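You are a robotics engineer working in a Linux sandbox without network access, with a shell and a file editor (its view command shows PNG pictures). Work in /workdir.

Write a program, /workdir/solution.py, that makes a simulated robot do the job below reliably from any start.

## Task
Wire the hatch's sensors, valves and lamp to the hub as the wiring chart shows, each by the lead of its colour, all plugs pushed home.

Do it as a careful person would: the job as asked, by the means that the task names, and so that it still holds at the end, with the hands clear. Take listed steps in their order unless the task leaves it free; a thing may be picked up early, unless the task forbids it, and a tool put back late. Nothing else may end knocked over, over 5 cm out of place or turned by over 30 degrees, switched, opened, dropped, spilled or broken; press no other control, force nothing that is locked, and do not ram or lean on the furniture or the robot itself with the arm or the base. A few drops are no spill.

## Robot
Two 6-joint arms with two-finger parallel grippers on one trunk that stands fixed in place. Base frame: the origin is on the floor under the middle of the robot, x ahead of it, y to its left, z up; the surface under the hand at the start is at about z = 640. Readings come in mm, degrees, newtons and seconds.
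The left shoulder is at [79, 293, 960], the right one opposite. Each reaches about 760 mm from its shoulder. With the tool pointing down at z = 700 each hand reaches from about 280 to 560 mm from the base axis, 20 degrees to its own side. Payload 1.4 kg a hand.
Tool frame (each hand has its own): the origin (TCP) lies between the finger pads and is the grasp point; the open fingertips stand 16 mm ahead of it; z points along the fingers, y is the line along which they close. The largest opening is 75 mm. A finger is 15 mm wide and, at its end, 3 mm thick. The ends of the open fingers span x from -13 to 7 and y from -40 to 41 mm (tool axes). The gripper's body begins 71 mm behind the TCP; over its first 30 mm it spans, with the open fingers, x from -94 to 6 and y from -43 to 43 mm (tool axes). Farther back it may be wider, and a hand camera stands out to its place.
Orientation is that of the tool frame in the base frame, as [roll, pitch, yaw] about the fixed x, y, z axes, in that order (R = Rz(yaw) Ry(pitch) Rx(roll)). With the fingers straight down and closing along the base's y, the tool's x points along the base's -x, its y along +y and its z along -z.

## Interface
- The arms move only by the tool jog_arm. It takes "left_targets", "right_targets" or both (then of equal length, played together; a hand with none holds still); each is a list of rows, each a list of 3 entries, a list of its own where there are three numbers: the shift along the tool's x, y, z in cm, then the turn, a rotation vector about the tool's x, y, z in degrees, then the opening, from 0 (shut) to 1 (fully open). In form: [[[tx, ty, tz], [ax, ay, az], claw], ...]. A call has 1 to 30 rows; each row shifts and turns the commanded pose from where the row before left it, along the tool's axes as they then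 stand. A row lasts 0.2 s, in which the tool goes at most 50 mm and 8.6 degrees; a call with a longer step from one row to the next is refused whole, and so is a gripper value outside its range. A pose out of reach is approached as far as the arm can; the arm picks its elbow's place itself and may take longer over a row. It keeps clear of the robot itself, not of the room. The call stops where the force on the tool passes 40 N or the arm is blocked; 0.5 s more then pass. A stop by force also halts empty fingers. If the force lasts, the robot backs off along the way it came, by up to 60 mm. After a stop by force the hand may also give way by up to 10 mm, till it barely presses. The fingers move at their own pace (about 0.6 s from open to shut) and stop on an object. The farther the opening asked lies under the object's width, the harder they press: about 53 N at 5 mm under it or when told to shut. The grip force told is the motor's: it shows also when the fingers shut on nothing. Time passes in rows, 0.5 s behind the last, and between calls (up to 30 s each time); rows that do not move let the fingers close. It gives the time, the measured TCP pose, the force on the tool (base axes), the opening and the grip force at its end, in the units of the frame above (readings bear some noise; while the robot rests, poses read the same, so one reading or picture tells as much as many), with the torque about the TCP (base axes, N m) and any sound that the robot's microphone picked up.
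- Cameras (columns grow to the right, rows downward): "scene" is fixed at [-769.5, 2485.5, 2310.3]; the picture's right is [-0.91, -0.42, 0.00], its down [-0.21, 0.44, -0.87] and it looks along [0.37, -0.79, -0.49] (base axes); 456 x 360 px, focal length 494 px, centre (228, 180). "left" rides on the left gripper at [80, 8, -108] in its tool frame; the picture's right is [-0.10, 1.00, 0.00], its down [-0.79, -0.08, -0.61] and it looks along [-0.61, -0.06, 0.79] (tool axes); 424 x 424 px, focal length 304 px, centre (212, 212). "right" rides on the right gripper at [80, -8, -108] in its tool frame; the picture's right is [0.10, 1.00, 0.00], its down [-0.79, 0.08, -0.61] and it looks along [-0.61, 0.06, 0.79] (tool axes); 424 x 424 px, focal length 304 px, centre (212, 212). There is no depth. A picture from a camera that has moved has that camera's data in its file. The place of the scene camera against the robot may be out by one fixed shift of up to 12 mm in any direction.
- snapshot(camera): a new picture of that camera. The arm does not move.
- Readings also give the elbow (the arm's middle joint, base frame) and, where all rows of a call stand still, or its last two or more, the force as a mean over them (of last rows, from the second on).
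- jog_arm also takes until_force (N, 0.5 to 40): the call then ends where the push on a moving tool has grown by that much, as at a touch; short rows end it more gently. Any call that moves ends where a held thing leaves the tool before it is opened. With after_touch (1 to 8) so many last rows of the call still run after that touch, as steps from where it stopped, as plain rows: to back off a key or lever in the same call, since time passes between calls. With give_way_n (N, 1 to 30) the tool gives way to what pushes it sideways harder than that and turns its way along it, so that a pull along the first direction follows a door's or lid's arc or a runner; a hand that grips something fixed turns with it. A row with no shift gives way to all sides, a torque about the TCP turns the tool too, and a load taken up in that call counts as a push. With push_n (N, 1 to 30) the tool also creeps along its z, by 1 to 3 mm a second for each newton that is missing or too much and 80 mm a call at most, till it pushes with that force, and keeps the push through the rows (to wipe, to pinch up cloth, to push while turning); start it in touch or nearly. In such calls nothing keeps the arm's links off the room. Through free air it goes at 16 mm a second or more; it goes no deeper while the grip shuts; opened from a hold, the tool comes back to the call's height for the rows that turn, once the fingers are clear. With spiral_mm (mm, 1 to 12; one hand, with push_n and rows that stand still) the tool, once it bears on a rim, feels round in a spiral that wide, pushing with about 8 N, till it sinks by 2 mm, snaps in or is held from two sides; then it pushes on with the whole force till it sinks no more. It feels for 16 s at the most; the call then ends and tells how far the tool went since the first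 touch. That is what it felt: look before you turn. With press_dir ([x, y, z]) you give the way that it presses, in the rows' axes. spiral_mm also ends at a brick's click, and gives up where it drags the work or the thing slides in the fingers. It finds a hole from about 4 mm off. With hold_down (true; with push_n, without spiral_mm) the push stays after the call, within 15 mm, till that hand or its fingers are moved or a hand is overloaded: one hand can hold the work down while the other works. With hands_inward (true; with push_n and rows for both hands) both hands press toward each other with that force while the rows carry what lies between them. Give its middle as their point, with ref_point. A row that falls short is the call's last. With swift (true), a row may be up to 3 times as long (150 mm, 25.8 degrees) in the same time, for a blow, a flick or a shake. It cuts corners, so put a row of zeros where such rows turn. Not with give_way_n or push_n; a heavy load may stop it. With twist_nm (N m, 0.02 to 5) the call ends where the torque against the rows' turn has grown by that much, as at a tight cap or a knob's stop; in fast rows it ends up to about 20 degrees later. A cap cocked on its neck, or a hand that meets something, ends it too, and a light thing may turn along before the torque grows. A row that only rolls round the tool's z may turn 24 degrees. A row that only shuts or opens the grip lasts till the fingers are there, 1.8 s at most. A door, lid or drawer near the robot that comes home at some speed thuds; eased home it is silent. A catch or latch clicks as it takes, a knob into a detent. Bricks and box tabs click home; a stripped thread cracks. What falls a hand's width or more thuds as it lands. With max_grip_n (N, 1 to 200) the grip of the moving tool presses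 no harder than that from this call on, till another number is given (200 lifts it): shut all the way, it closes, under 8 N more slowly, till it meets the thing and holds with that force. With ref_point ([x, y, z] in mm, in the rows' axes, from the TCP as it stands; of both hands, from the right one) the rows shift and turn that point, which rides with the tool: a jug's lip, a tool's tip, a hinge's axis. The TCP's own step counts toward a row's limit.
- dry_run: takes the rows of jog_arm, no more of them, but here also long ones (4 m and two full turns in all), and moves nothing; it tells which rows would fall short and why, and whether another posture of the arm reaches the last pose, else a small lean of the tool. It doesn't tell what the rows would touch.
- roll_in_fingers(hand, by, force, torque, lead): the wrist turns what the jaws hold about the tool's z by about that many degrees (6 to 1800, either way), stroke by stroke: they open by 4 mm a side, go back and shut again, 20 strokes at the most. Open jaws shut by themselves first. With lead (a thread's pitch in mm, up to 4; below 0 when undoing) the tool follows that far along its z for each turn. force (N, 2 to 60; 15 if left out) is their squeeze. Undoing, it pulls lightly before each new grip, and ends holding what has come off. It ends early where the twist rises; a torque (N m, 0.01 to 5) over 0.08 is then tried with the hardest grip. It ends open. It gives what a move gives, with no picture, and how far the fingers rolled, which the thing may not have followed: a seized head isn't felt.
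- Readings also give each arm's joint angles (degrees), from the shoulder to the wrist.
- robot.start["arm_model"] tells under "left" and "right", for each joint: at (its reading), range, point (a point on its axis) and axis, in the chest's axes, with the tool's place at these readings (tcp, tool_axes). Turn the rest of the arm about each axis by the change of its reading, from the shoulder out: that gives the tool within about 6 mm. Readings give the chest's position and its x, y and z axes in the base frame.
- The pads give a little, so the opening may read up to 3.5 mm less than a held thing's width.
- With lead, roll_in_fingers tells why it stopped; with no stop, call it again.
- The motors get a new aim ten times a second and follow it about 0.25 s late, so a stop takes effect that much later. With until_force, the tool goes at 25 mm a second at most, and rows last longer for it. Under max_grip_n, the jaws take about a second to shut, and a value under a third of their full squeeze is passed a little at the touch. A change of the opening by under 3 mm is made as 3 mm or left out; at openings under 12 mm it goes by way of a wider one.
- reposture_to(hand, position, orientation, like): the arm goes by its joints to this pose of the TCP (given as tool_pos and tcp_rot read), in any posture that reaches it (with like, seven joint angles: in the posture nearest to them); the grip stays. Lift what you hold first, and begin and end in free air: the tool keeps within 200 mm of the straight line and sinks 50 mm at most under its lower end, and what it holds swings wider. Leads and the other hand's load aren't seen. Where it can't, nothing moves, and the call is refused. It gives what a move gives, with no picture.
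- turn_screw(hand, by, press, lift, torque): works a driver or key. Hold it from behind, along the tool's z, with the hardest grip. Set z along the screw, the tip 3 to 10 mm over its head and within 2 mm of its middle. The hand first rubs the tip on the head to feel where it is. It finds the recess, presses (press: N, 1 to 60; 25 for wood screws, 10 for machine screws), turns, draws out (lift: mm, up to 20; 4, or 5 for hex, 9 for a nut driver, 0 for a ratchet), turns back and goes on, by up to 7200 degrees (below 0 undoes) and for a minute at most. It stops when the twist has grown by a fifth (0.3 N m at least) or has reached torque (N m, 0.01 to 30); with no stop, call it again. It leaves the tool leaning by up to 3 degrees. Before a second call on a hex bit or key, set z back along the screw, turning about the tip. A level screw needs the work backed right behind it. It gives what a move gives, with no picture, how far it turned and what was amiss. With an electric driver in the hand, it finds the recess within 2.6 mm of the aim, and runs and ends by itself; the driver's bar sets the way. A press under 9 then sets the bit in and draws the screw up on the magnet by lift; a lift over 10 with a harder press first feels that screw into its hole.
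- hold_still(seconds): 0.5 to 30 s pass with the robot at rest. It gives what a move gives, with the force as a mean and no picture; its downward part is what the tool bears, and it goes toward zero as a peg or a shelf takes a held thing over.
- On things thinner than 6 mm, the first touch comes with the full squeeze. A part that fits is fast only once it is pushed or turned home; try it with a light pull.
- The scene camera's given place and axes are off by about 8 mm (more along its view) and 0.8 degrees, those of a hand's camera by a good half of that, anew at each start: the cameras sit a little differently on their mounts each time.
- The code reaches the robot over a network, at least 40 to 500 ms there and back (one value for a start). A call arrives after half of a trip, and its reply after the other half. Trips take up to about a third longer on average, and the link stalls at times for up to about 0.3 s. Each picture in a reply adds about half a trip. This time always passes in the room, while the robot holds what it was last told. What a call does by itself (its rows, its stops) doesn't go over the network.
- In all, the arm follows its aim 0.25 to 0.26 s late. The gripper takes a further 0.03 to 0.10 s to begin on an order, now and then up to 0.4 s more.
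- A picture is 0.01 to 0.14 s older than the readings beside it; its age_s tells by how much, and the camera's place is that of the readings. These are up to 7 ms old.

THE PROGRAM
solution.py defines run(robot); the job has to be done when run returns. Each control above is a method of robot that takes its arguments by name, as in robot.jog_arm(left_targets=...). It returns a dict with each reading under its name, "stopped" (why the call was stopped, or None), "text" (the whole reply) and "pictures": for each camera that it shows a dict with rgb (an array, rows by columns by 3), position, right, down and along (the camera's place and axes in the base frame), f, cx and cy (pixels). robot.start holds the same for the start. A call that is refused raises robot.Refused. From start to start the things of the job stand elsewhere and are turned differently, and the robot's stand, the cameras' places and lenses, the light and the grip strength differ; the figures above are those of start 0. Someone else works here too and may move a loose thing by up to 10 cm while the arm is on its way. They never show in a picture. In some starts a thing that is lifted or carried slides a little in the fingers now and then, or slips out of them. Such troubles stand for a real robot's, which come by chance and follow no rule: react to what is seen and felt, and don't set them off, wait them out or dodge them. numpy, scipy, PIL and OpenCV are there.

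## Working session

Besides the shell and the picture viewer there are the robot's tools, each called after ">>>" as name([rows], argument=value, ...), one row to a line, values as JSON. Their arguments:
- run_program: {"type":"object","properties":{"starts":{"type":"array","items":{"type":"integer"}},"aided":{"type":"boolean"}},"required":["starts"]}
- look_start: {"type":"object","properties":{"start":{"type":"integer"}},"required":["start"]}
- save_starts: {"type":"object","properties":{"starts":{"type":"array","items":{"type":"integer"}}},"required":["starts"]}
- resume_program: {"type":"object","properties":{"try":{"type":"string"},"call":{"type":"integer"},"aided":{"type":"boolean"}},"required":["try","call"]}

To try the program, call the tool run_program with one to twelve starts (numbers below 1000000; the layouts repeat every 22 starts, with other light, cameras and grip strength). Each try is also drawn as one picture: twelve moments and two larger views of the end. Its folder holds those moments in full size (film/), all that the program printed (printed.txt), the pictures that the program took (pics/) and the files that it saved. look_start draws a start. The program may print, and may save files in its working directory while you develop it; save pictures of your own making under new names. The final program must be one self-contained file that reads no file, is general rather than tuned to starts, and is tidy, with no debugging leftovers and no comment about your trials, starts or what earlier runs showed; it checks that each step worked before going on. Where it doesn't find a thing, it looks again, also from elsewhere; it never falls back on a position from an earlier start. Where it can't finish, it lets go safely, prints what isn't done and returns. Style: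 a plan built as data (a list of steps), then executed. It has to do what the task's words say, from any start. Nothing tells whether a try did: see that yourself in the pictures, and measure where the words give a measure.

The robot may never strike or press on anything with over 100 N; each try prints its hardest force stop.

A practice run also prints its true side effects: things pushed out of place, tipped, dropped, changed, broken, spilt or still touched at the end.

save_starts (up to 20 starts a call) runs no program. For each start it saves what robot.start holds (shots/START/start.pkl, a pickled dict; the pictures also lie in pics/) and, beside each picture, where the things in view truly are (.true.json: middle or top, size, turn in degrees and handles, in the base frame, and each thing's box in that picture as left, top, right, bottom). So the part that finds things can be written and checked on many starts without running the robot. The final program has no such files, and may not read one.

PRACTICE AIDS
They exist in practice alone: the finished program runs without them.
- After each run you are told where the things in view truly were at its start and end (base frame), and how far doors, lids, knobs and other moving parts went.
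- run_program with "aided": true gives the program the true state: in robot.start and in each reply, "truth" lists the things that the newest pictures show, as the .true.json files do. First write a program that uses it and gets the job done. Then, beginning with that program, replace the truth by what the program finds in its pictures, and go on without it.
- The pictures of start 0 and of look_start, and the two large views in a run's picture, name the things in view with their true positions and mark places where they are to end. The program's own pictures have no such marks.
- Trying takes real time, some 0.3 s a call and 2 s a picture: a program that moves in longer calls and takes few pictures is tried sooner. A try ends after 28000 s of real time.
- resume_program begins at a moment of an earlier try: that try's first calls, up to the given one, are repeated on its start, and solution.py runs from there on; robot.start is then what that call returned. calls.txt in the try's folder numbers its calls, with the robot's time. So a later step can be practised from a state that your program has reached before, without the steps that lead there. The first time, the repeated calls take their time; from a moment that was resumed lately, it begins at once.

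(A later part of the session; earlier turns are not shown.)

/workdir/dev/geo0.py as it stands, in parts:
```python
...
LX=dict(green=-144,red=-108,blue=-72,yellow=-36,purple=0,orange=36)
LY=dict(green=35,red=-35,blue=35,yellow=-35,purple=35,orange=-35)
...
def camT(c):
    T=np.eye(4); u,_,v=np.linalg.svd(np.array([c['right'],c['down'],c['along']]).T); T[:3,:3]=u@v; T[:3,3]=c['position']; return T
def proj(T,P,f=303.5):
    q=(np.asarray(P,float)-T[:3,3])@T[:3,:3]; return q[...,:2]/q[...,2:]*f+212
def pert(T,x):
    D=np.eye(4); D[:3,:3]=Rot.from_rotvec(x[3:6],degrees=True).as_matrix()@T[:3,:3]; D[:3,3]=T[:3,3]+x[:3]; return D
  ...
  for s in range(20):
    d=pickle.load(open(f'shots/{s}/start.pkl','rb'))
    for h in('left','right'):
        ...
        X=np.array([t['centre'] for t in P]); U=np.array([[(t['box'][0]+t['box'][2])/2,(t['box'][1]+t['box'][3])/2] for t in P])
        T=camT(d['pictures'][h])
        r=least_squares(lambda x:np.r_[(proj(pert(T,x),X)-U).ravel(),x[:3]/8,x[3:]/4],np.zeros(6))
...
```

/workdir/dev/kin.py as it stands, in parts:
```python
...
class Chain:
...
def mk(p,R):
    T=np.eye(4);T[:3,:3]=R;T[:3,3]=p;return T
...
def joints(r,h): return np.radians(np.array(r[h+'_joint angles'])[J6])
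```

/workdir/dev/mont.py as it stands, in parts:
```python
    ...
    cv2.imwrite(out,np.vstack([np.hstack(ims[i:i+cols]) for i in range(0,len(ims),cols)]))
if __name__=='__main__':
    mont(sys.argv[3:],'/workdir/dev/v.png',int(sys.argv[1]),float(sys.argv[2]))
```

View /workdir/dev/v.png

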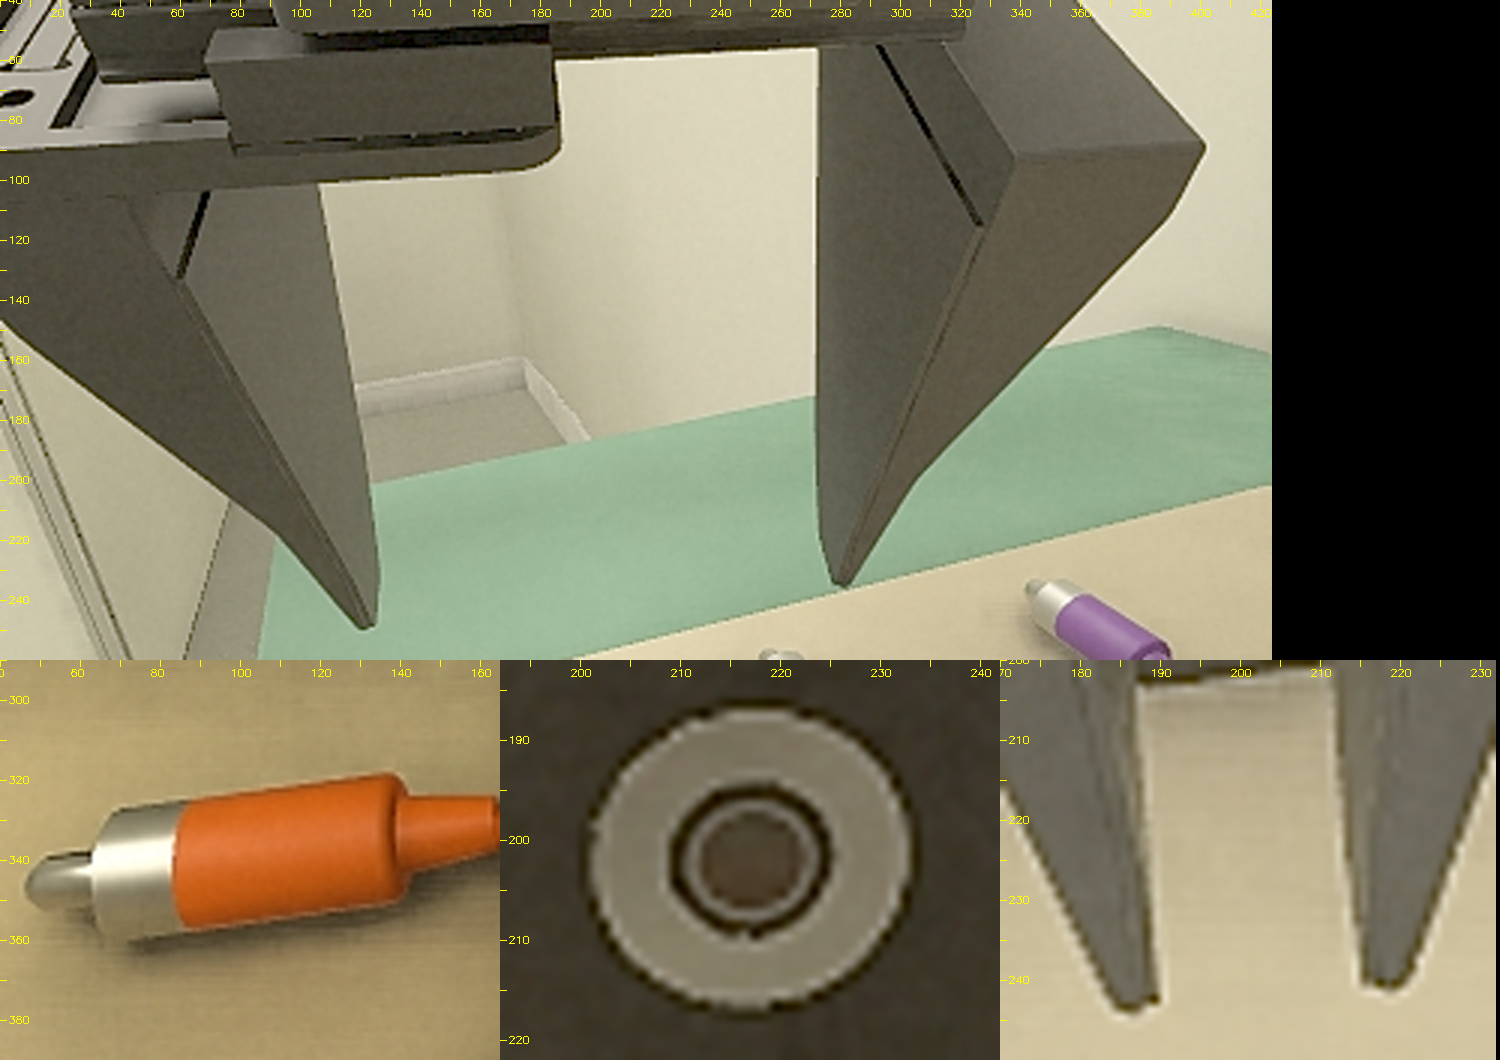

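```bash
cd /workdir && cat > dev/vis.py <<'E'
import sys,pickle,json; sys.path.insert(0,'/workdir/dev')
import numpy as np, cv2
from scipy.ndimage import gaussian_filter1d
from scipy.optimize import least_squares
from kin import *
from geo0 import camT,proj,pert,plate_pose,LX,LY
np.set_printoptions(precision=2,suppress=True,linewidth=200)
inv=np.linalg.inv
def sample(field,uv):
    s=uv.shape[:-1]; m=(uv.reshape(-1,s[-1],2)-0.5).astype(np.float32)
    return cv2.remap(field,m,None,cv2.INTER_LINEAR,borderMode=cv2.BORDER_REPLICATE).reshape(s+field.shape[2:])
def edges(field,uv,n,reach):
    "strongest fall of field along n"
    t=np.arange(-reach-2,reach+2.01,0.5); tan=n[:,::-1]*[1,-1]
    prof=sum(sample(field,(uv+k*tan)[:,None]+t[:,None]*n[:,None]) for k in(-1,0,1))/3
    g=-2*gaussian_filter1d(prof,1.6,axis=1,order=1,mode='nearest')
    pk=(g[:,1:-1]>=g[:,:-2])&(g[:,1:-1]>g[:,2:])
    sc=np.where(pk&(np.abs(t[1:-1])<=reach),g[:,1:-1]*np.exp(-0.5*(t[1:-1]/reach)**2),0); i=sc.argmax(1)+1; r=np.arange(len(uv))
    a,b,c=g[r,i-1],g[r,i],g[r,i+1]
    off=t[i]+0.25*np.clip((a-c)/np.minimum(a-2*b+c,-1e-9),-1,1)
    return off,np.where(sc.max(1)>0,b,0)
def unit(v): return v/np.linalg.norm(v,axis=-1,keepdims=True)
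def grey(rgb): return rgb.astype(np.float32)@np.float32([.3,.59,.11])
def draw(rgb,pts,k=2):
    a=cv2.resize(np.ascontiguousarray(rgb[::-1,::-1,::-1]),None,fx=k,fy=k,interpolation=cv2.INTER_CUBIC)
    for uv,col in pts:
        for u in uv:
            if np.all(np.abs(u)<2000): cv2.circle(a,tuple(int(x) for x in np.round(((424-u)*k-0.5)*16)),12,col,-1,cv2.LINE_AA,4)
    return a
def nominal(h):
    s=1 if h=='left' else -1
    al=unit(np.array([-0.6087,-0.0605*s,0.7911])); rt=np.array([-0.0985*s,0.9951,0]); rt=unit(rt-al*(rt@al))
    return mk([79.85,7.8*s,-107.9],np.array([rt,np.cross(al,rt),al]).T)
E
cat > dev/fing.py <<'E'
from vis import *
D=[]
for s in range(20):
    d=pickle.load(open(f'shots/{s}/start.pkl','rb'))
    for h in('left','right'): D.append(((s,h),d['pictures'][h]['rgb'],74.9))
for s in (1,8,11,12):
    Tp,L=pickle.load(open(f'runs/003_start{s}/log.pkl','rb')); n=0
    for r in L[1:]:
        if 'cmd' in r: last=r;n+=1
        elif n in(8,9) or last['left_gripper_width']<70:
            for h,c in r['pictures'].items(): D.append(((s,h),c['rgb'],last[h+'_gripper_width']))
keys=sorted({d[0] for d in D})
N=nominal('left')
A=[(106,101),(126.5,228),(125,248),(119,249),(90,215),(0,147)]
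B=[(272,96),(272.5,218),(278,234),(283,235),(305,200),(371,131)]
V=[]
for k,(a,b) in enumerate(zip(A,B)):
    dy0=[0,0,0,2,4,14][k]
    f=lambda v:np.r_[proj(N,[v[0],37.5+v[1],v[2]])-(424-np.array(a)),proj(N,[v[0],-37.5-v[1],v[2]])-(424-np.array(b)),(v[1]-dy0)*3]
    V.append(least_squares(f,[0,0,0]).x)
V=np.array(V);print(V)
SEG=[(0,1,14),(1,2,4),(2,3,2),(3,4,8),(4,5,10)]
def outline(V,w,T):
    U=[];Nn=[]
    for s in(1,-1):
        u=proj(T,(V+[0,w/2,0])*[1,s,1])
        for i,j,n in SEG:
            t=(np.arange(n)+1)/(n+1); U.append(u[i]+t[:,None]*(u[j]-u[i])); d=unit(u[j]-u[i]); Nn.append(np.tile(s*np.array([d[1],-d[0]]),(n,1)))
    return np.vstack(U),np.vstack(Nn)
X={k:np.zeros(7) for k in keys}
G=[grey(d[1]) for d in D]
def res(V,x,k,w,obs):
    u,n=outline(V,w,pert(nominal(k[1]),x)); m,ok=obs
    return ((((u-m)*n).sum(1))-x[6])[ok]
V0=V.copy()
for it,reach in enumerate((20,12,6,4,3,3,3,3)):
    O=[]
    for (k,rgb,w),g in zip(D,G):
        u,n=outline(V,w,pert(nominal(k[1]),X[k])); off,st=edges(-np.minimum(g,110) if reach>5 else -g,u,n,reach); O.append((u+off[:,None]*n,(st>6)&(u.min(1)>3)&(u.max(1)<421)))
    for k in keys:
        I=[i for i,d in enumerate(D) if d[0]==k]
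        X[k]=least_squares(lambda x:np.concatenate([res(V,x,k,D[i][2],O[i]) for i in I]+[x[:3]/5*.3,x[3:6]/.5*.3,x[6:]]),X[k],loss='cauchy',f_scale=max(.5,reach/6)).x
    if it>0:
        mean=np.mean([X[k][:3] for k in keys],0)*[1,0,1]
        for k in keys: X[k][:3]-=mean
        V=V-mean
        r=least_squares(lambda v:np.concatenate([res(v.reshape(-1,3),X[d[0]],d[0],d[2],o) for d,o in zip(D,O)]+[(v-V.ravel())*.3]),V.ravel(),loss='cauchy',f_scale=max(.5,reach/6),max_nfev=6); V=r.x.reshape(-1,3)
        print(it,np.median(np.abs(r.fun)),mean)
print(V)
for k in keys[:14]: print(k,X[k], nominal(k[1])[:3,:3].T@X[k][:3])
print(np.std([np.r_[nominal(k[1])[:3,:3].T@X[k][:3],X[k][3:]] for k in keys],0))
pickle.dump((V,X),open('dev/fing.pkl','wb'))
cv2.imwrite('dev/v.png',np.hstack([draw(D[i][1],[(outline(V,D[i][2],pert(nominal(D[i][0][1]),X[D[i][0]]))[0],(0,0,255))])[:560] for i in (26,45)]))
E
time python3 dev/fing.py
```

```text
[[-51.03   1.03 -27.22]
 [-14.49   0.73  23.43]
 [ -2.68   0.77  22.75]
 [ -0.8    2.81  20.65]
 [  3.56   5.3  -12.47]
 [  8.52  16.46 -51.12]]
1 0.3480583428669203 [-5.46  0.    7.34]
2 0.19712268058362203 [-0.17  0.   -0.2 ]
3 0.13839185759055864 [ 0.03  0.   -0.09]
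4 0.1265380495412775 [-0.03  0.   -0.02]
5 0.12510620766579703 [-0.02  0.   -0.01]
6 0.12266931438057466 [-0.01  0.    0.01]
7 0.11822523124233773 [-0.03  0.   -0.03]
[[-46.89   1.89 -32.94]
 [ -9.11  -0.13  12.14]
 [  3.38   0.35  14.95]
 [  4.73   2.67  14.28]
 [  5.1    7.42 -13.17]
 [  9.27  21.6  -57.39]]
(0, 'left') [-3.03  0.31  7.33 -0.43 -0.55 -0.05 -0.11] [ 0.61 -2.12  7.63]
(0, 'right') [-1.41  2.64  4.11 -0.02 -0.89  0.22 -0.14] [ 2.48 -1.2   4.27]
(1, 'left') [-8.55  3.67  8.47  0.   -0.41  0.02  0.05] [ 4.49  1.27 11.68]
(1, 'right') [-0.7  -1.77  7.51  0.27 -0.39  1.01 -0.13] [-1.83 -4.18  6.26]
(2, 'left') [ 3.2   2.55 -8.41 -0.49 -0.17 -0.58  0.01] [ 2.22  2.43 -8.75]
(2, 'right') [ 4.07 -0.96 -5.94  0.28 -0.68  0.26 -0.02] [-0.55  0.35 -7.23]
(3, 'left') [-2.46 -1.59  0.17 -0.72 -0.41  0.29 -0.19] [-1.34  1.96  1.73]
(3, 'right') [ 0.33  2.45 -1.68 -0.14 -0.61  0.03 -0.05] [ 2.47  0.95 -1.38]
(4, 'left') [  5.53   3.03 -10.28  -0.78  -0.77  -0.41  -0.15] [  2.46   1.7  -11.68]
(4, 'right') [-0.9   1.38  3.35  0.42 -0.73  0.37  0.1 ] [ 1.28 -1.23  3.28]
(5, 'left') [ 1.84 -3.95 -6.11  0.11 -0.29 -0.05 -0.07] [-4.11  2.6  -5.72]
(5, 'right') [-12.8   48.55  19.97  13.12  -1.8   14.87  -2.11] [47.05  1.64 26.53]
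(6, 'left') [-3.23  2.67  4.36 -0.24 -1.17  0.2   0.25] [ 2.98 -0.33  5.25]
(6, 'right') [-0.   -1.79 -2.68  0.69 -0.52  0.32 -0.17] [-1.78  1.5  -2.22]
[9.09 3.86 7.87 2.86 1.72 2.62 0.46]
real	0m21.225s
user	0m24.847s
sys	0m0.164s
```

View /workdir/dev/v.png

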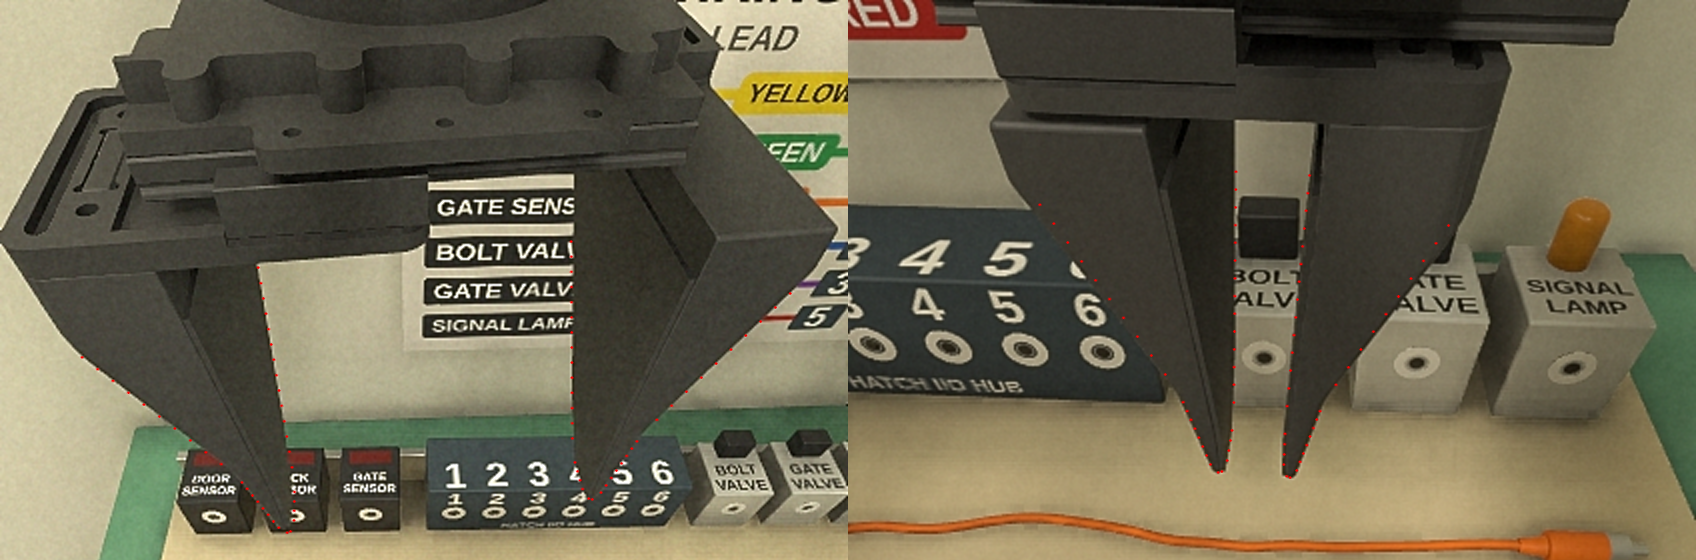

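```bash
cd /workdir && cat > dev/col.py <<'E'
from vis import *
C=pickle.load(open('dev/cam0.pkl','rb')); out={}
for (s,h),T in C.items():
    if (s,h)==(6,'right'): continue
    rgb=pickle.load(open(f'shots/{s}/start.pkl','rb'))['pictures'][h]['rgb'].astype(np.float32)
    th=json.load(open(f'shots/{s}/pics/000_{h}.true.json'))['things']
    u=proj(T,np.array([[x,y,0] for x in range(-126,80,36) for y in range(-300,300,20)])); u=u[(u.min(1)>2)&(u[:,1]<170)&(u[:,0]<422)]
    pl=np.median(sample(rgb,u[None])[0],0); out.setdefault('plate',[]).append(pl)
    for t in th:
        if t['name'].endswith('plug') and 'box' in t and min(t['box'])>0 and max(t['box'])<424:
            b=t['box']; c=sample(rgb,np.array([[[(b[0]+b[2])/2,(b[1]+b[3])/2]]]))[0,0]
            out.setdefault(t['name'],[]).append(c/pl)
for k,v in out.items():
    v=np.array(v); n=v/v.sum(1,keepdims=True); print(k,len(v),v.mean(0),v.std(0),n.mean(0),n.min(0),n.max(0))
E
python3 dev/col.py
```

```text
plate 39 [186.18 167.48 122.83] [17.82 16.4  12.9 ] [0.39 0.35 0.26] [0.38 0.34 0.25] [0.41 0.36 0.27]
yellow plug 41 [1.21 1.17 0.4 ] [0.09 0.11 0.1 ] [0.44 0.42 0.14] [0.4 0.4 0.1] [0.46 0.45 0.18]
orange plug 48 [1.2  0.71 0.42] [0.1  0.1  0.11] [0.52 0.3  0.18] [0.44 0.3  0.13] [0.57 0.33 0.23]
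blue plug 38 [0.38 0.6  1.28] [0.07 0.09 0.16] [0.17 0.27 0.57] [0.14 0.26 0.54] [0.19 0.27 0.6 ]
purple plug 41 [0.73 0.5  1.23] [0.1  0.08 0.17] [0.3 0.2 0.5] [0.29 0.18 0.47] [0.3  0.24 0.52]
red plug 9 [0.95 0.36 0.39] [0.13 0.07 0.09] [0.56 0.21 0.23] [0.53 0.19 0.19] [0.61 0.22 0.25]
green plug 17 [0.35 0.79 0.57] [0.05 0.08 0.07] [0.2  0.46 0.33] [0.18 0.44 0.33] [0.22 0.49 0.34]
```

```bash
cd /workdir && cat > dev/scene.py <<'E'
from vis import *
HUE=dict(yellow=(1.21,1.17,.40),orange=(1.2,.71,.42),blue=(.38,.6,1.28),purple=(.73,.5,1.23),red=(.95,.36,.39),green=(.35,.79,.57))
W={k:unit(np.float32(v)-np.mean(v)).astype(np.float32) for k,v in HUE.items()}
VF,XF=pickle.load(open('/workdir/dev/fing.pkl','rb'))
G0=dict(X=108,Z=30,ro=10,hub=34,d0=155,dd=65,dw=25,hw=107,dh=55,hh=66,db=158,hb=158,pw=335,pn=-170,b0=17,b1=39,b2=50,br=6.5,r1=3.6,r2=2.7,pz=6.5)
def gmask(Tm,w):
    m=np.ones((424,424),np.uint8)
    for s in(1,-1):
        u=proj(Tm,(np.vstack([VF,[-70,0,-60],[9,22,-64]])+[0,w/2,0])*[1,s,1]); cv2.fillConvexPoly(m,cv2.convexHull(u.round().astype(np.int32)),0)
    u=proj(Tm,[[9,90,-57],[9,-90,-57],[-30,-90,-110],[-30,90,-110]]); cv2.fillConvexPoly(m,u.round().astype(np.int32),0)
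    return cv2.erode(m,np.ones((7,7),np.uint8))
def model(g,cam,plugs):
    "points, tangents, outward dirs (bright->dark), field key"
    P=[];T=[];O=[];K=[]
    def line(a,b,o,n,k='g',m=0.5):
        a=np.array(a,float);b=np.array(b,float);t=(np.arange(n)+m)/(n-1+2*m); P.append(a+t[:,None]*(b-a));T.append(np.tile(unit(b-a),(n,1)));O.append(np.tile(o,(n,1)));K.extend([k]*n)
    X=g['X']; dev=[s*(g['d0']+i*g['dd']) for s in(1,-1) for i in range(3)]
    a=np.arange(16)*np.pi/8; c=np.c_[a*0,np.cos(a),np.sin(a)]
    for y in dev+[(i-2.5)*g['hub'] for i in range(6)]:
        P.append([X,y,g['Z']]+g['ro']*c);T.append(np.cross([1,0,0],c));O.append(c);K.extend(['g']*16)
    for y,w,h,b in [(y,g['dw'],g['dh'],g['db']) for y in dev[:3]]+[(0,g['hw'],g['hh'],g['hb'])]:
        line([X,y-w,0],[X,y+w,0],[0,0,1],int(w/5))
        line([b,y-w,h],[b,y+w,h],[0,0,-1],int(w/5))
        for s in(1,-1):
            if (cam[1]-y-s*w)*s<0: line([X,y+s*w,0],[X,y+s*w,h],[0,-s,0],6); line([X,y+s*w,h],[b,y+s*w,h],[0,-s,0],4)
            else: line([X,y+s*w,0],[X+20,y+s*w,0],[0,0,1],2)
    for y in dev[3:]:
        line([X,y-g['dw'],0],[X,y+g['dw'],0],[0,0,-1],5,'blue')
    for s in(1,-1): line([-170,s*g['pw'],0],[100,s*g['pw'],0],[0,s,0],20,'red')
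    line([g['pn'],-335,0],[g['pn'],335,0],[-1,0,0],30,'red')
    for col,tip,ax in plugs:
        tip=np.r_[tip[:2],g['pz']]; v=cam-tip; v=v-ax*(v@ax); d=np.linalg.norm(v); v=v/d; sd=np.cross(ax,v)
        for s0,s1,r0,r1,n in((g['b0'],g['b1']-1,g['br'],g['br'],6),(g['b1']+2,g['b2'],g['r1'],g['r2'],2)):
            for s in(1,-1):
                e=v*r0/d+s*sd*np.sqrt(1-(r0/d)**2); line(tip-ax*s0+r0*e,tip-ax*s1+r1*e,e,n,col)
        a=np.linspace(-.9,.9,6); e=np.cos(a)[:,None]*v+np.sin(a)[:,None]*sd
        P.append(tip-ax*g['b0']+g['br']*e);T.append(np.cross(ax,e));O.append(np.tile(ax,(6,1)));K.extend([col]*6)
        if (cam-tip+ax*g['b1'])@ax<0: v=-v
        a=np.array([-1.,-.8,.8,1.]); e=np.cos(a)[:,None]*v+np.sin(a)[:,None]*sd
        P.append(tip-ax*g['b1']+(g['br']-.5)*e);T.append(np.cross(ax,e));O.append(np.tile(-ax,(4,1)));K.extend([col]*4)
    return np.vstack(P),np.vstack(T),np.vstack(O),np.array(K)
def project(Tc,P,T,O):
    u=proj(Tc,P); t=unit(proj(Tc,P+T*.1)-u); n=t[:,::-1]*[1,-1]; n*=np.sign(((proj(Tc,P+O*.1)-u)*n).sum(1))[:,None]
    return u,n,(P-Tc[:3,3])@Tc[:3,2]
class Pic:
    def __init__(s,rgb,mask,white):
        s.rgb=rgb; s.mask=mask; s.white=white
    def fields(s):
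        a=s.rgb.astype(np.float32)/np.float32(s.white); F={k:a@w*2 for k,w in W.items()}; F['g']=a@np.float32([.35,.55,.1]); return F
    def vis(s,u,z):
        ok=(z>30)&(u.min(1)>3)&(u.max(1)<421); ui=np.clip(np.nan_to_num(u),0,423).astype(int); return ok&(s.mask[ui[:,1],ui[:,0]]>0)
    def measure(s,F,M,Tc,reach):
        u,n,z=project(Tc,*M[:3]); ok=s.vis(u,z); m=u.copy(); st=np.zeros(len(u))
        for k in set(M[3]):
            I=ok&(M[3]==k)
            if I.any(): off,st[I]=edges(F[k],u[I],n[I],reach); m[I]+=off[:,None]*n[I]
        return m,n,np.clip((st-.015)/.04,0,1),ok
    def coarse(s,F,M,Tc,rng,step,blur):
        u,n,z=project(Tc,*M[:3]); ok=(z>30)&(u.min(1)>-30)&(u.max(1)<450); keys=sorted(F); ki=np.array([keys.index(k) for k in M[3][ok]]); n=n[ok]
        Gr=[]
        for k in keys:
            b=cv2.GaussianBlur(F[k],(0,0),blur); g=-np.dstack(np.gradient(b)[::-1])*blur; Gr.append(g/np.sqrt((g**2).sum(2,keepdims=True)+.05**2)*s.mask[...,None])
        Gr=np.pad(np.array(Gr),((0,0),(1,1),(1,1),(0,0)))
        a=np.arange(-rng,rng+.01,step); rv=np.array(np.meshgrid(a,a,a[::2])).reshape(3,-1).T; R=Rot.from_rotvec(rv,degrees=True).as_matrix().astype(np.float32)
        q=((M[0][ok]-Tc[:3,3])@Tc[:3,:3]).astype(np.float32)@R; uv=np.clip(q[...,:2]/q[...,2:]*303.5+213,0,425).astype(int)
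        sc=(Gr[ki,uv[...,1],uv[...,0]]*n).sum(2); sc=(sc*np.abs(sc)).sum(1); T=Tc.copy(); T[:3,:3]=Tc[:3,:3]@R[sc.argmax()]; return T
def solve(P,obs,Tc,T0,sp,sr,scale,bloom=0):
    m,n,w,ok=obs; I=w>0
    def f(x):
        T=pert(Tc,x); r=(((proj(T,P[I])-m[I])*n[I]).sum(1)+bloom)/scale
        return np.r_[np.sign(r)*np.sqrt(np.log1p(r*r))*w[I],(T[:3,3]-T0[:3,3])/sp,Rot.from_matrix(T[:3,:3]@T0[:3,:3].T).as_rotvec(degrees=True)/sr]
    r=least_squares(f,np.zeros(6),max_nfev=10); return pert(Tc,r.x),r
if __name__=='__main__':
    out=[]
    for s in (1,8,11,12):
        Tp,L=pickle.load(open(f'runs/003_start{s}/log.pkl','rb'))
        yaw={('blue',1):2.0,('red',1):-.7}
        plugs=[]
        for c in LX:
            for e in(1,-1):
                a=np.radians(90*e+yaw.get((c,e),0)); ax=np.array([np.cos(a),np.sin(a),0]); plugs.append((c,np.array([LX[c],LY[c]+e*246.8,0])+25*ax,ax))
        white={};corr={}
        for r in L[1:]:
            if 'cmd' in r: last=r;continue
            (h,c),=r['pictures'].items()
            if h not in white: white[h]=np.median(c['rgb'][20:150,120:300].reshape(-1,3),0)
            Tm=pert(nominal(h),XF[s,h]); p=Pic(c['rgb'],gmask(Tm,last[h+'_gripper_width']),white[h]); F=p.fields()
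            Tr=inv(Tp)@camT(c); T0=Tr@inv(nominal(h))@Tm; M=model(G0,T0[:3,3],plugs)
            T=p.coarse(F,M,T0,8,1,3) if h not in corr else p.coarse(F,M,Tr@corr[h],6,.75,2.5)
            for reach in(12,8,5,3,3):
                M=model(G0,T[:3,3],plugs); obs=p.measure(F,M,T,reach); T,r_=solve(M[0],obs,T,T0,20,5,max(.7,reach/4))
            if h not in corr: corr[h]=inv(Tr)@T
            out.append(dict(s=s,h=h,pic=p.__dict__,T=T,Tr=Tr,T0=T0,Tp=Tp,plugs=plugs,last=last,start=L[0]))
    pickle.dump(out,open('dev/scene.pkl','wb'))
E
cat > dev/scene2.py <<'E'
from scene import *
D=pickle.load(open('dev/scene.pkl','rb')); g=dict(G0); names=list(g)
for d in D: d['p']=Pic(**d['pic'])
for it,reach in enumerate((5,4,3,2.5,2.5)):
    Hh=np.eye(len(g))*.5;b=np.zeros(len(g));allr=[]
    for k,d in enumerate(D):
        p=d['p'];F=p.fields();cam=d['T'][:3,3].copy();M=model(g,cam,d['plugs']);obs=p.measure(F,M,d['T'],reach)
        d['T'],r=solve(M[0],obs,d['T'],d['T0'],20,5,.6); d['info']=r.jac.T@r.jac; T=d['T'];m,n,w,ok=obs;I=w>0;d['obs']=obs;d['u']=proj(T,M[0])
        e=lambda T,P:((proj(T,P[I])-m[I])*n[I]).sum(1)
        r=e(T,M[0]);d['q']=np.mean(np.abs(r)<1);allr.append(r)
        if d['q']<.4 or (k and D[k-1]['h']==d['h']): continue
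        Jp=np.array([(e(pert(T,x*.01),M[0])-r)/.01 for x in np.eye(6)]).T
        Jg=np.array([(e(T,model({**g,k:g[k]+.001},cam,d['plugs'])[0])-r)/.001 for k in names]).T
        ww=w[I]**2/(1+(r/(reach/4))**2); A=(Jp.T*ww)@Jp+np.eye(6)*1e-3;B=(Jp.T*ww)@Jg
        Hh+=(Jg.T*ww)@Jg-B.T@inv(A)@B;b+=(Jg.T*ww)@r-B.T@inv(A)@((Jp.T*ww)@r)
    Hh[-1,-1]+=1e6
    for k,x in zip(names,-1.3*np.linalg.solve(Hh,b)): g[k]+=x
    print(np.median(np.abs(np.concatenate(allr))).round(3),{k:round(float(v),2) for k,v in g.items()})
print(np.array([d['q'] for d in D]))
ims=[draw(d['p'].rgb,[(d['u'][d['obs'][3]],(0,0,255))],1.3) for d in [D[i] for i in(-40,-37,-33,-30,-27,-25,-23,-20,-19)]]
cv2.imwrite('dev/v.png',np.vstack([np.hstack(ims[i:i+3]) for i in(0,3,6)]))
for d in D: del d['p']
pickle.dump((g,D),open('dev/scene2.pkl','wb'))
E
time python3 dev/scene.py && time python3 dev/scene2.py
```

```text
0.53 {'X': 106.68, 'Z': 33.24, 'ro': 9.65, 'hub': 34.18, 'd0': 155.89, 'dd': 65.24, 'dw': 24.34, 'hw': 107.75, 'dh': 56.71, 'hh': 68.24, 'db': 159.3, 'hb': 160.59, 'pw': 336.44, 'pn': -169.29, 'b0': 16.99, 'b1': 38.34, 'b2': 49.98, 'br': 6.14, 'r1': 3.59, 'r2': 2.39, 'pz': 6.5}
0.207 {'X': 106.81, 'Z': 32.74, 'ro': 9.62, 'hub': 34.14, 'd0': 155.64, 'dd': 65.19, 'dw': 24.41, 'hw': 107.7, 'dh': 56.32, 'hh': 68.25, 'db': 159.26, 'hb': 159.09, 'pw': 336.13, 'pn': -169.36, 'b0': 17.16, 'b1': 38.59, 'b2': 50.17, 'br': 6.2, 'r1': 3.58, 'r2': 2.43, 'pz': 6.5}
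0.187 {'X': 106.77, 'Z': 32.79, 'ro': 9.74, 'hub': 34.12, 'd0': 155.66, 'dd': 65.2, 'dw': 24.44, 'hw': 107.72, 'dh': 56.35, 'hh': 68.28, 'db': 159.19, 'hb': 159.23, 'pw': 336.2, 'pn': -169.37, 'b0': 17.16, 'b1': 38.61, 'b2': 50.15, 'br': 6.2, 'r1': 3.58, 'r2': 2.4, 'pz': 6.5}
0.174 {'X': 106.77, 'Z': 32.81, 'ro': 9.74, 'hub': 34.12, 'd0': 155.65, 'dd': 65.2, 'dw': 24.45, 'hw': 107.71, 'dh': 56.33, 'hh': 68.3, 'db': 159.23, 'hb': 159.16, 'pw': 336.21, 'pn': -169.37, 'b0': 17.16, 'b1': 38.62, 'b2': 50.15, 'br': 6.2, 'r1': 3.57, 'r2': 2.42, 'pz': 6.5}
0.172 {'X': 106.76, 'Z': 32.81, 'ro': 9.74, 'hub': 34.12, 'd0': 155.65, 'dd': 65.2, 'dw': 24.45, 'hw': 107.7, 'dh': 56.33, 'hh': 68.3, 'db': 159.23, 'hb': 159.15, 'pw': 336.21, 'pn': -169.37, 'b0': 17.16, 'b1': 38.63, 'b2': 50.15, 'br': 6.2, 'r1': 3.57, 'r2': 2.42, 'pz': 6.5}
[0.94 0.98 0.97 0.97 0.99 0.98 0.97 0.99 0.98 0.97 0.95 0.92 0.92 0.92 0.89 0.95 0.89 1.   1.   0.99 0.97 0.99 0.96 0.99 0.91 0.94 0.94 0.9  0.92 0.92 0.94 0.94 0.95 0.93 0.93 0.96 0.92 0.93 0.9
 0.9  0.96 0.98 0.97 0.97 0.94 0.97 0.98 0.97 0.99 0.97 0.99 0.94 0.96 0.94 0.85 0.82 0.92 0.97 1.   0.99 0.99 0.99 0.99 1.   0.99 0.97 1.   0.99 0.96 0.98 0.99 0.99 1.   0.99 0.98 1.   0.98 1.
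 1.   1.   0.97 0.99 0.93 0.98 0.95 0.98 0.98 0.99 0.99 0.97 0.99 0.94 0.96 0.92 0.92 0.91 0.92 1.   0.96 0.97 0.99 0.98 0.99 0.99 0.99 0.99 1.   0.98 0.99 0.98 0.98 0.99 0.98 0.99 0.98 1.   1.
 0.99 1.   1.   0.98 0.99 0.94 1.   0.92 0.96 0.93 0.99 0.97 0.97 0.99 0.96 0.96 0.92 0.94 0.94 0.88 0.88 0.88 1.   0.95 0.96 0.98 1.   0.98 0.99 0.98 0.99 0.97 0.94 0.96 0.96 0.98 0.96 0.95 0.98
 0.96 0.96 0.97 0.97 0.98 0.95 0.97 0.97]
real	0m26.361s
user	0m24.643s
sys	0m1.597s

real	0m51.425s
user	0m50.475s
sys	0m0.888s
```

View /workdir/dev/v.png

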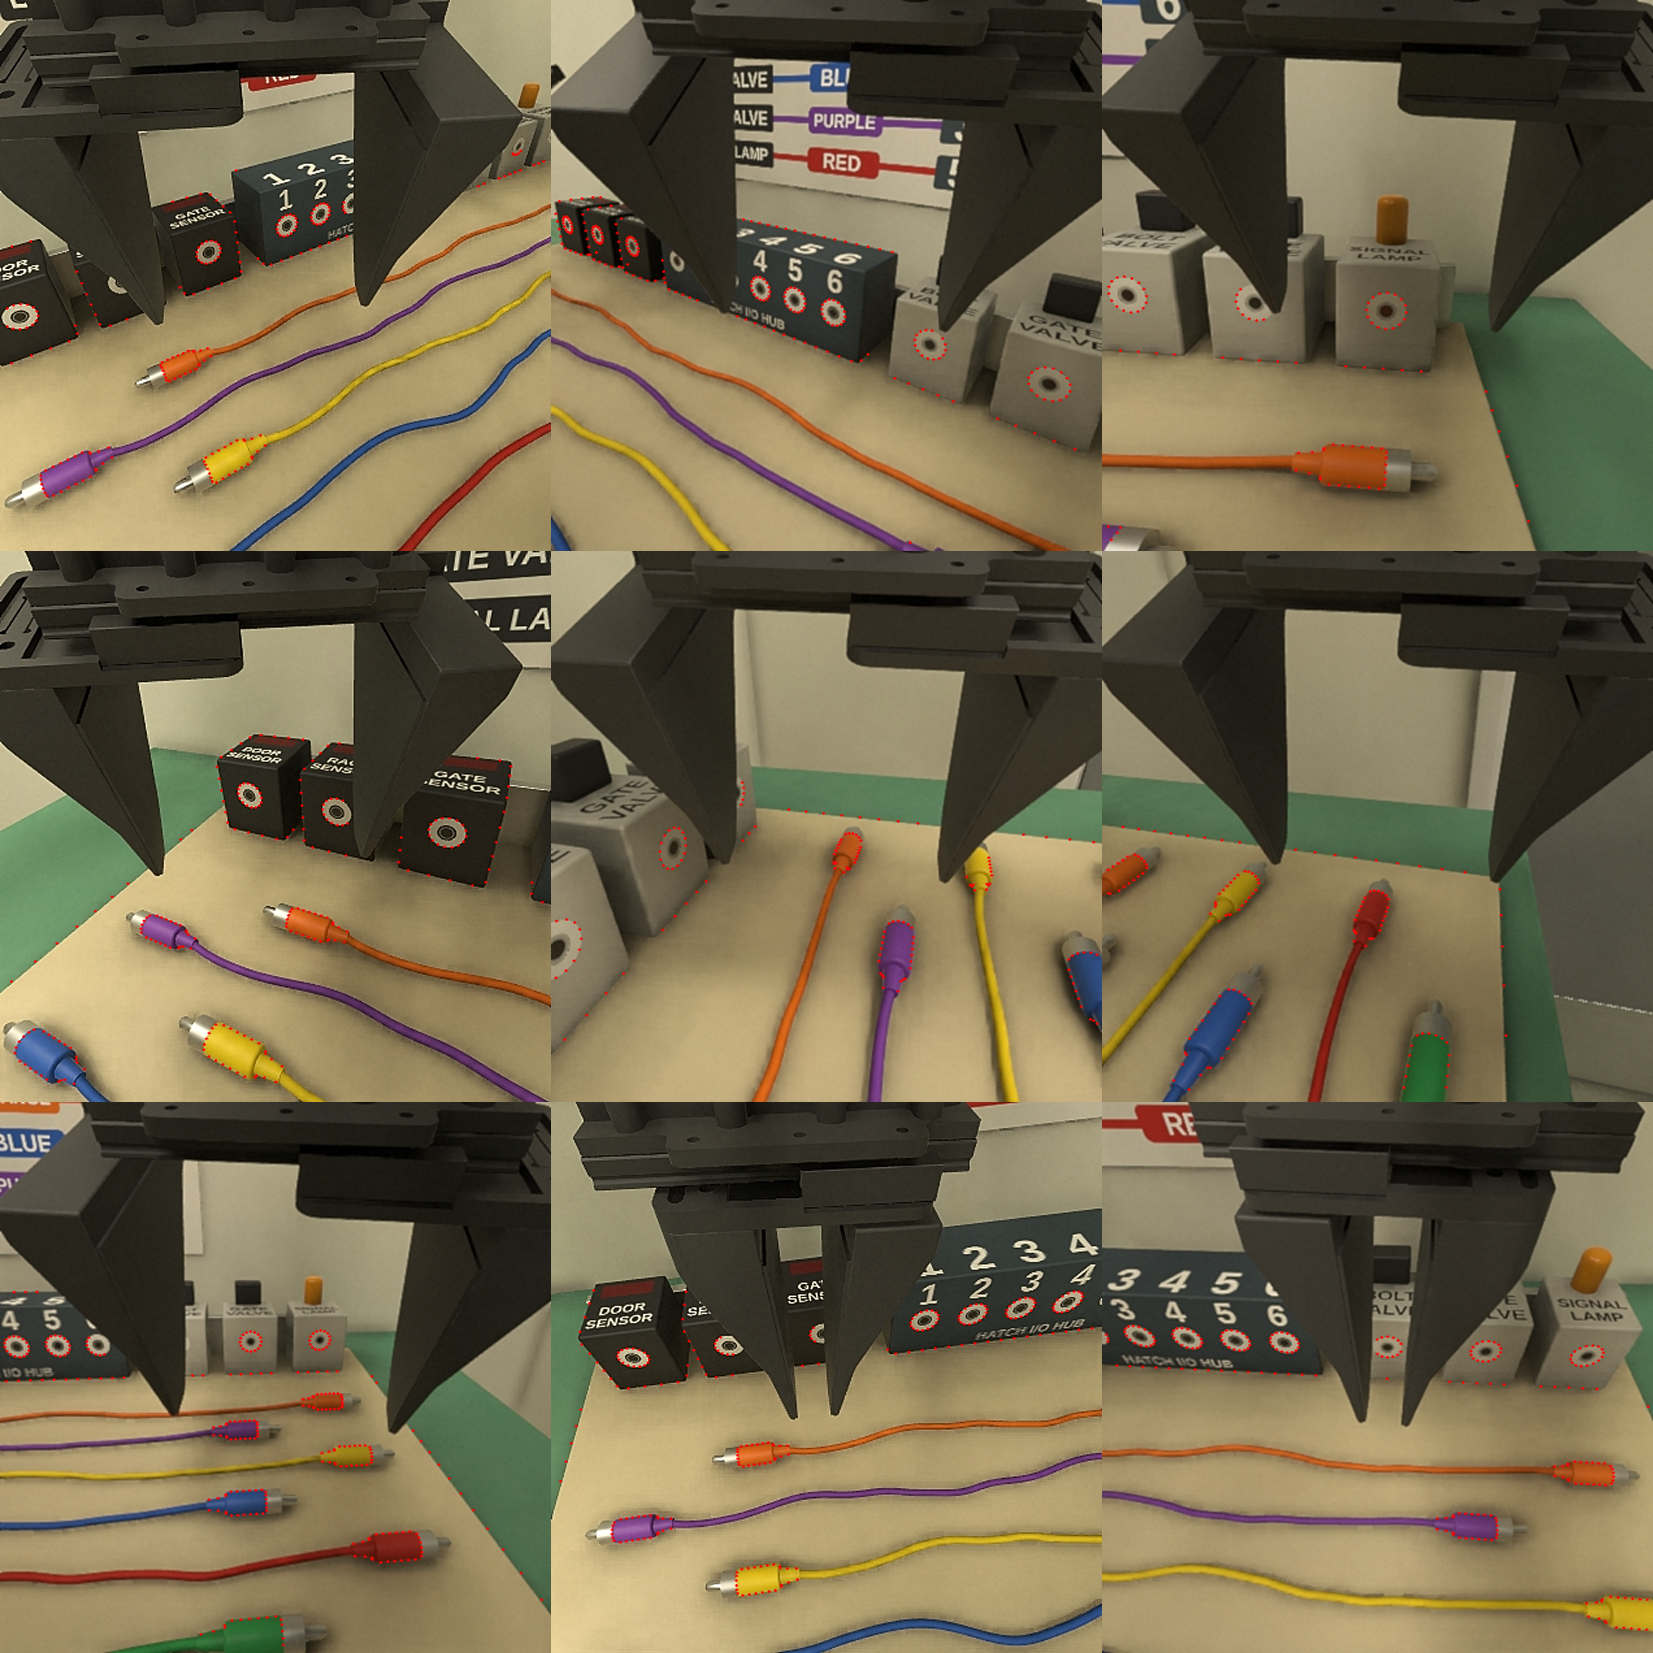

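```bash
cd /workdir && cat > dev/kerr.py <<'E'
from scene import *
g,D=pickle.load(open('dev/scene2.pkl','rb'))
np.set_printoptions(precision=2,suppress=True,linewidth=200,floatmode='fixed',sign=' ')
def torques(P,A,T):
    # point masses
    com=[(P[1]+P[2])/2,(P[2]+P[3])/2,(P[3]+P[4])/2,P[5],P[5]+T[:3,2]*50]; m=[1.3,1.0,.45,.35,.6]; first=[1,2,3,4,5]
    return np.array([sum(mm*np.cross(c-P[j],[0,0,-9.81e-3])@A[j] for c,mm,f in zip(com,m,first) if f>=j) for j in range(6)])
for s in(1,8,11,12):
  for h in('left','right'):
    S=[d for d in D if d['s']==s and d['h']==h]; C=Chain(S[0]['start']['arm_model'][h],np.array(S[0]['start']['chest position']))
    Tm=pert(nominal(h),XF[s,h])
    for d in S:
        d['q']=joints(d['last'],h); F,J,P,A=C.fk(d['q']); d['F']=F; d['tau']=torques(P,A,F)
    def err(x,d):
        dq=np.radians(x[:6]+x[6:12]*d['tau']); Tt=C.fk(d['q']+dq)[0]@inv(d['F'])@d['Tp']@d['Tr']@inv(nominal(h))
        T=inv(d['Tp'])@Tt@pert(Tm,x[12:18]); return np.r_[d['T'][:3,3]-T[:3,3],Rot.from_matrix(d['T'][:3,:3]@T[:3,:3].T).as_rotvec(degrees=True)],(d['T']@inv(Tm))[:3,3]-(T@inv(Tm))[:3,3]
    for ks in(1e-3,1):
        r=least_squares(lambda x:np.concatenate([err(x,d)[0]/[1,1,1,.3,.3,.3] for d in S[:14]]+[x[:6]/3,x[6:12]/ks,x[12:15]/2,x[15:]/.7]),np.zeros(18))
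        E=np.array([np.r_[err(r.x,d)[1],err(r.x,d)[0][3:]] for d in S])
        print(s,h,r.x[:6],r.x[7:11],r.x[12:],'rms',np.sqrt((E[:14]**2).mean(0)))
    if (s,h)==(11,'left'):
        for d,e in zip(S,E): print('    ',e,d['tau'])
E
python3 dev/kerr.py
```

```text
1 left [-2.86  5.19 -7.28  9.81 -0.43 -0.70] [-0.00 -0.00  0.00 -0.00] [-4.59 -2.22 -2.95  0.74  1.19  0.44] rms [ 2.06  3.80  2.84  0.45  0.25  0.21]
1 left [-2.70  9.51 -9.10  9.41 -0.65 -0.81] [-0.46  0.50  0.92  0.37] [-6.10 -1.31 -3.88  0.53  0.79  0.17] rms [ 1.10  3.51  1.52  0.45  0.37  0.18]
1 right [-0.67 -0.42  0.49 -0.57 -0.34  1.48] [ 0.00  0.00  0.00  0.00] [ 0.29 -0.31  0.30 -0.88  0.71  0.17] rms [ 0.46  0.75  0.50  0.22  0.22  0.21]
1 right [-0.63 -1.05  0.41 -0.43 -0.40  1.46] [ 0.06  0.01  0.45  0.36] [ 0.24 -0.49  1.51 -0.82  0.54  0.21] rms [ 0.44  0.84  0.45  0.22  0.14  0.21]
8 left [-0.28 -0.65  1.09 -1.58 -0.16  1.03] [ 0.00  0.00  0.00  0.00] [ 0.60 -0.11  0.40  0.34  0.92 -0.01] rms [ 0.43  0.69  0.56  0.08  0.13  0.17]
8 left [-0.26 -1.43  1.09 -1.41 -0.20  1.03] [ 0.07 -0.01  0.34  0.51] [ 0.56 -0.01  1.58  0.32  0.75 -0.04] rms [ 0.28  0.74  0.40  0.10  0.08  0.16]
8 right [-0.10  0.81 -1.33  1.43  0.83  2.30] [-0.00 -0.00  0.00 -0.00] [-0.52 -0.22 -0.25 -0.72  0.82  0.19] rms [ 0.51  0.98  0.52  0.15  0.23  0.19]
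8 right [-0.06  0.90 -1.37  1.45  0.72  2.28] [-0.03 -0.01  0.57  0.09] [-0.50 -0.46  0.76 -0.62  0.68  0.25] rms [ 0.37  1.01  0.53  0.17  0.14  0.19]
11 left [ 0.56 -4.73  7.28 -8.94 -0.06 -0.41] [ 0.00  0.00 -0.00  0.00] [ 2.98  0.85  1.01  0.28  0.55 -0.15] rms [ 3.09  2.25  2.26  0.23  0.18  0.13]
11 left [ 0.58 -8.00  7.18 -8.39 -0.05 -0.42] [ 0.32  0.07 -0.07  0.98] [ 2.97  0.88  3.33  0.27  0.36 -0.17] rms [ 1.30  2.18  1.28  0.26  0.45  0.13]
     [ 0.36 -1.39  2.43 -0.40 -0.45 -0.01] [ 0.00  8.92  4.48  0.09  0.00 -0.00]
     [ 1.70 -2.92  1.43  0.19  0.20  0.16] [ 0.00  7.64  3.82  0.56  0.03  0.00]
     [ 0.87 -2.70  0.77  0.24 -0.02  0.08] [ 0.00  8.16  3.72  0.79  0.07  0.00]
     [ 0.54  0.91 -0.26  0.10  0.24 -0.01] [ 0.00  8.43  3.50  0.80 -0.03  0.00]
     [-1.17  5.16 -0.99  0.25 -0.01  0.31] [ 0.00  9.25  3.55  0.81  0.01  0.00]
     [-0.41  1.90 -0.37  0.23 -0.24  0.20] [ 0.00  8.99  3.76  0.40  0.09  0.00]
     [ 0.98  1.28  0.10 -0.28 -0.12 -0.02] [ 0.00  8.79  3.73  0.46 -0.15  0.00]
     [-2.45  1.33 -0.63 -0.53 -0.61 -0.06] [ 0.00  9.79  3.56  0.08 -0.26  0.00]
     [ 0.29 -0.23 -3.08 -0.21  0.37 -0.06] [ 0.00  6.20  2.15  0.08 -0.26  0.00]
     [ 1.61 -2.10  0.48  0.18  0.99 -0.06] [ 0.00  5.23  2.74  0.66 -0.09  0.00]
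     [-1.00  0.36 -0.41 -0.06 -0.32  0.08] [ 0.00  9.86  3.75  0.81 -0.07  0.00]
     [-1.89 -2.05  1.01 -0.26 -0.65 -0.15] [ 0.00 10.32  4.24  0.10 -0.01  0.00]
     [-1.76 -2.13  0.82 -0.22 -0.64 -0.15] [ 0.00 10.31  4.24  0.10 -0.00  0.00]
     [-0.93  1.15 -1.17  0.00 -0.15 -0.00] [ 0.00  9.61  3.55  0.80 -0.03  0.00]
     [-1.05  0.41 -1.18  0.05 -0.14 -0.10] [ 0.00  9.61  3.55  0.80 -0.03  0.00]
     [-1.02  0.58 -1.14  0.05 -0.13 -0.06] [ 0.00  9.61  3.55  0.80 -0.03  0.00]
     [-1.28  0.90 -1.25  0.14 -0.06 -0.04] [ 0.00  9.61  3.54  0.80 -0.03  0.00]
     [-1.13  2.38 -1.30  0.15 -0.07  0.15] [ 0.00  9.61  3.54  0.80 -0.03  0.00]
     [-1.02  3.14 -1.25  0.08 -0.09  0.21] [ 0.00  9.61  3.54  0.80 -0.03  0.00]
     [-1.32  2.78 -1.15  0.07 -0.09  0.17] [ 0.00  9.62  3.54  0.80 -0.03  0.00]
     [-1.15  2.69 -1.28  0.07 -0.08  0.12] [ 0.00  9.62  3.54  0.80 -0.03  0.00]
     [-1.14  2.10 -1.24  0.05 -0.14  0.05] [ 0.00  9.68  3.56  0.81 -0.03  0.00]
     [-1.19  1.91 -1.16  0.02 -0.21  0.04] [ 0.00  9.73  3.60  0.82 -0.03  0.00]
     [-1.25  2.10 -0.94  0.03 -0.25  0.05] [ 0.00  9.77  3.61  0.82 -0.03  0.00]
     [-0.99  2.09 -1.50  0.03 -0.21  0.06] [ 0.00  9.74  3.58  0.81 -0.03  0.00]
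     [-1.37  2.18 -1.93  0.05 -0.08  0.05] [ 0.00  9.69  3.54  0.80 -0.03  0.00]
     [-1.58  2.17 -1.99  0.08  0.06  0.07] [ 0.00  9.64  3.50  0.79 -0.03  0.00]
     [-1.63  2.16 -2.24  0.08  0.01  0.11] [ 0.00  9.60  3.47  0.79 -0.03  0.00]
11 right [-0.24 -1.18  1.84 -1.80  0.30  2.45] [ 0.00  0.00  0.00  0.00] [ 1.31 -0.42 -1.82 -0.59  0.76  0.23] rms [ 0.59  0.57  0.70  0.13  0.20  0.18]
11 right [-0.19 -2.16  1.73 -1.64  0.15  2.43] [ 0.08  0.02  0.63  0.19] [ 1.33 -0.66  0.07 -0.47  0.52  0.29] rms [ 0.35  0.66  0.56  0.15  0.13  0.16]
12 left [-0.89  2.24 -2.97  3.62  1.43 -1.01] [-0.00 -0.00  0.00 -0.00] [-1.64 -1.48 -0.69  0.37  0.87  0.54] rms [ 1.32  2.39  1.27  0.23  0.21  0.24]
12 left [-0.82  3.75 -3.02  3.54  1.29 -1.04] [-0.14 -0.05  0.82  0.05] [-1.96 -1.06 -0.22  0.27  0.64  0.41] rms [ 0.66  1.98  0.92  0.30  0.23  0.22]
12 right [-0.47 -1.26  1.74 -2.32 -0.82  0.46] [ 0.00  0.00  0.00  0.00] [ 0.75 -0.39  0.18 -0.39  0.69  0.12] rms [ 0.88  1.04  0.81  0.10  0.18  0.15]
12 right [-0.45 -2.59  1.77 -2.13 -0.85  0.43] [ 0.12 -0.01  0.31  0.43] [ 0.91 -0.50  1.60 -0.34  0.59  0.16] rms [ 0.40  1.07  0.50  0.09  0.12  0.15]
```

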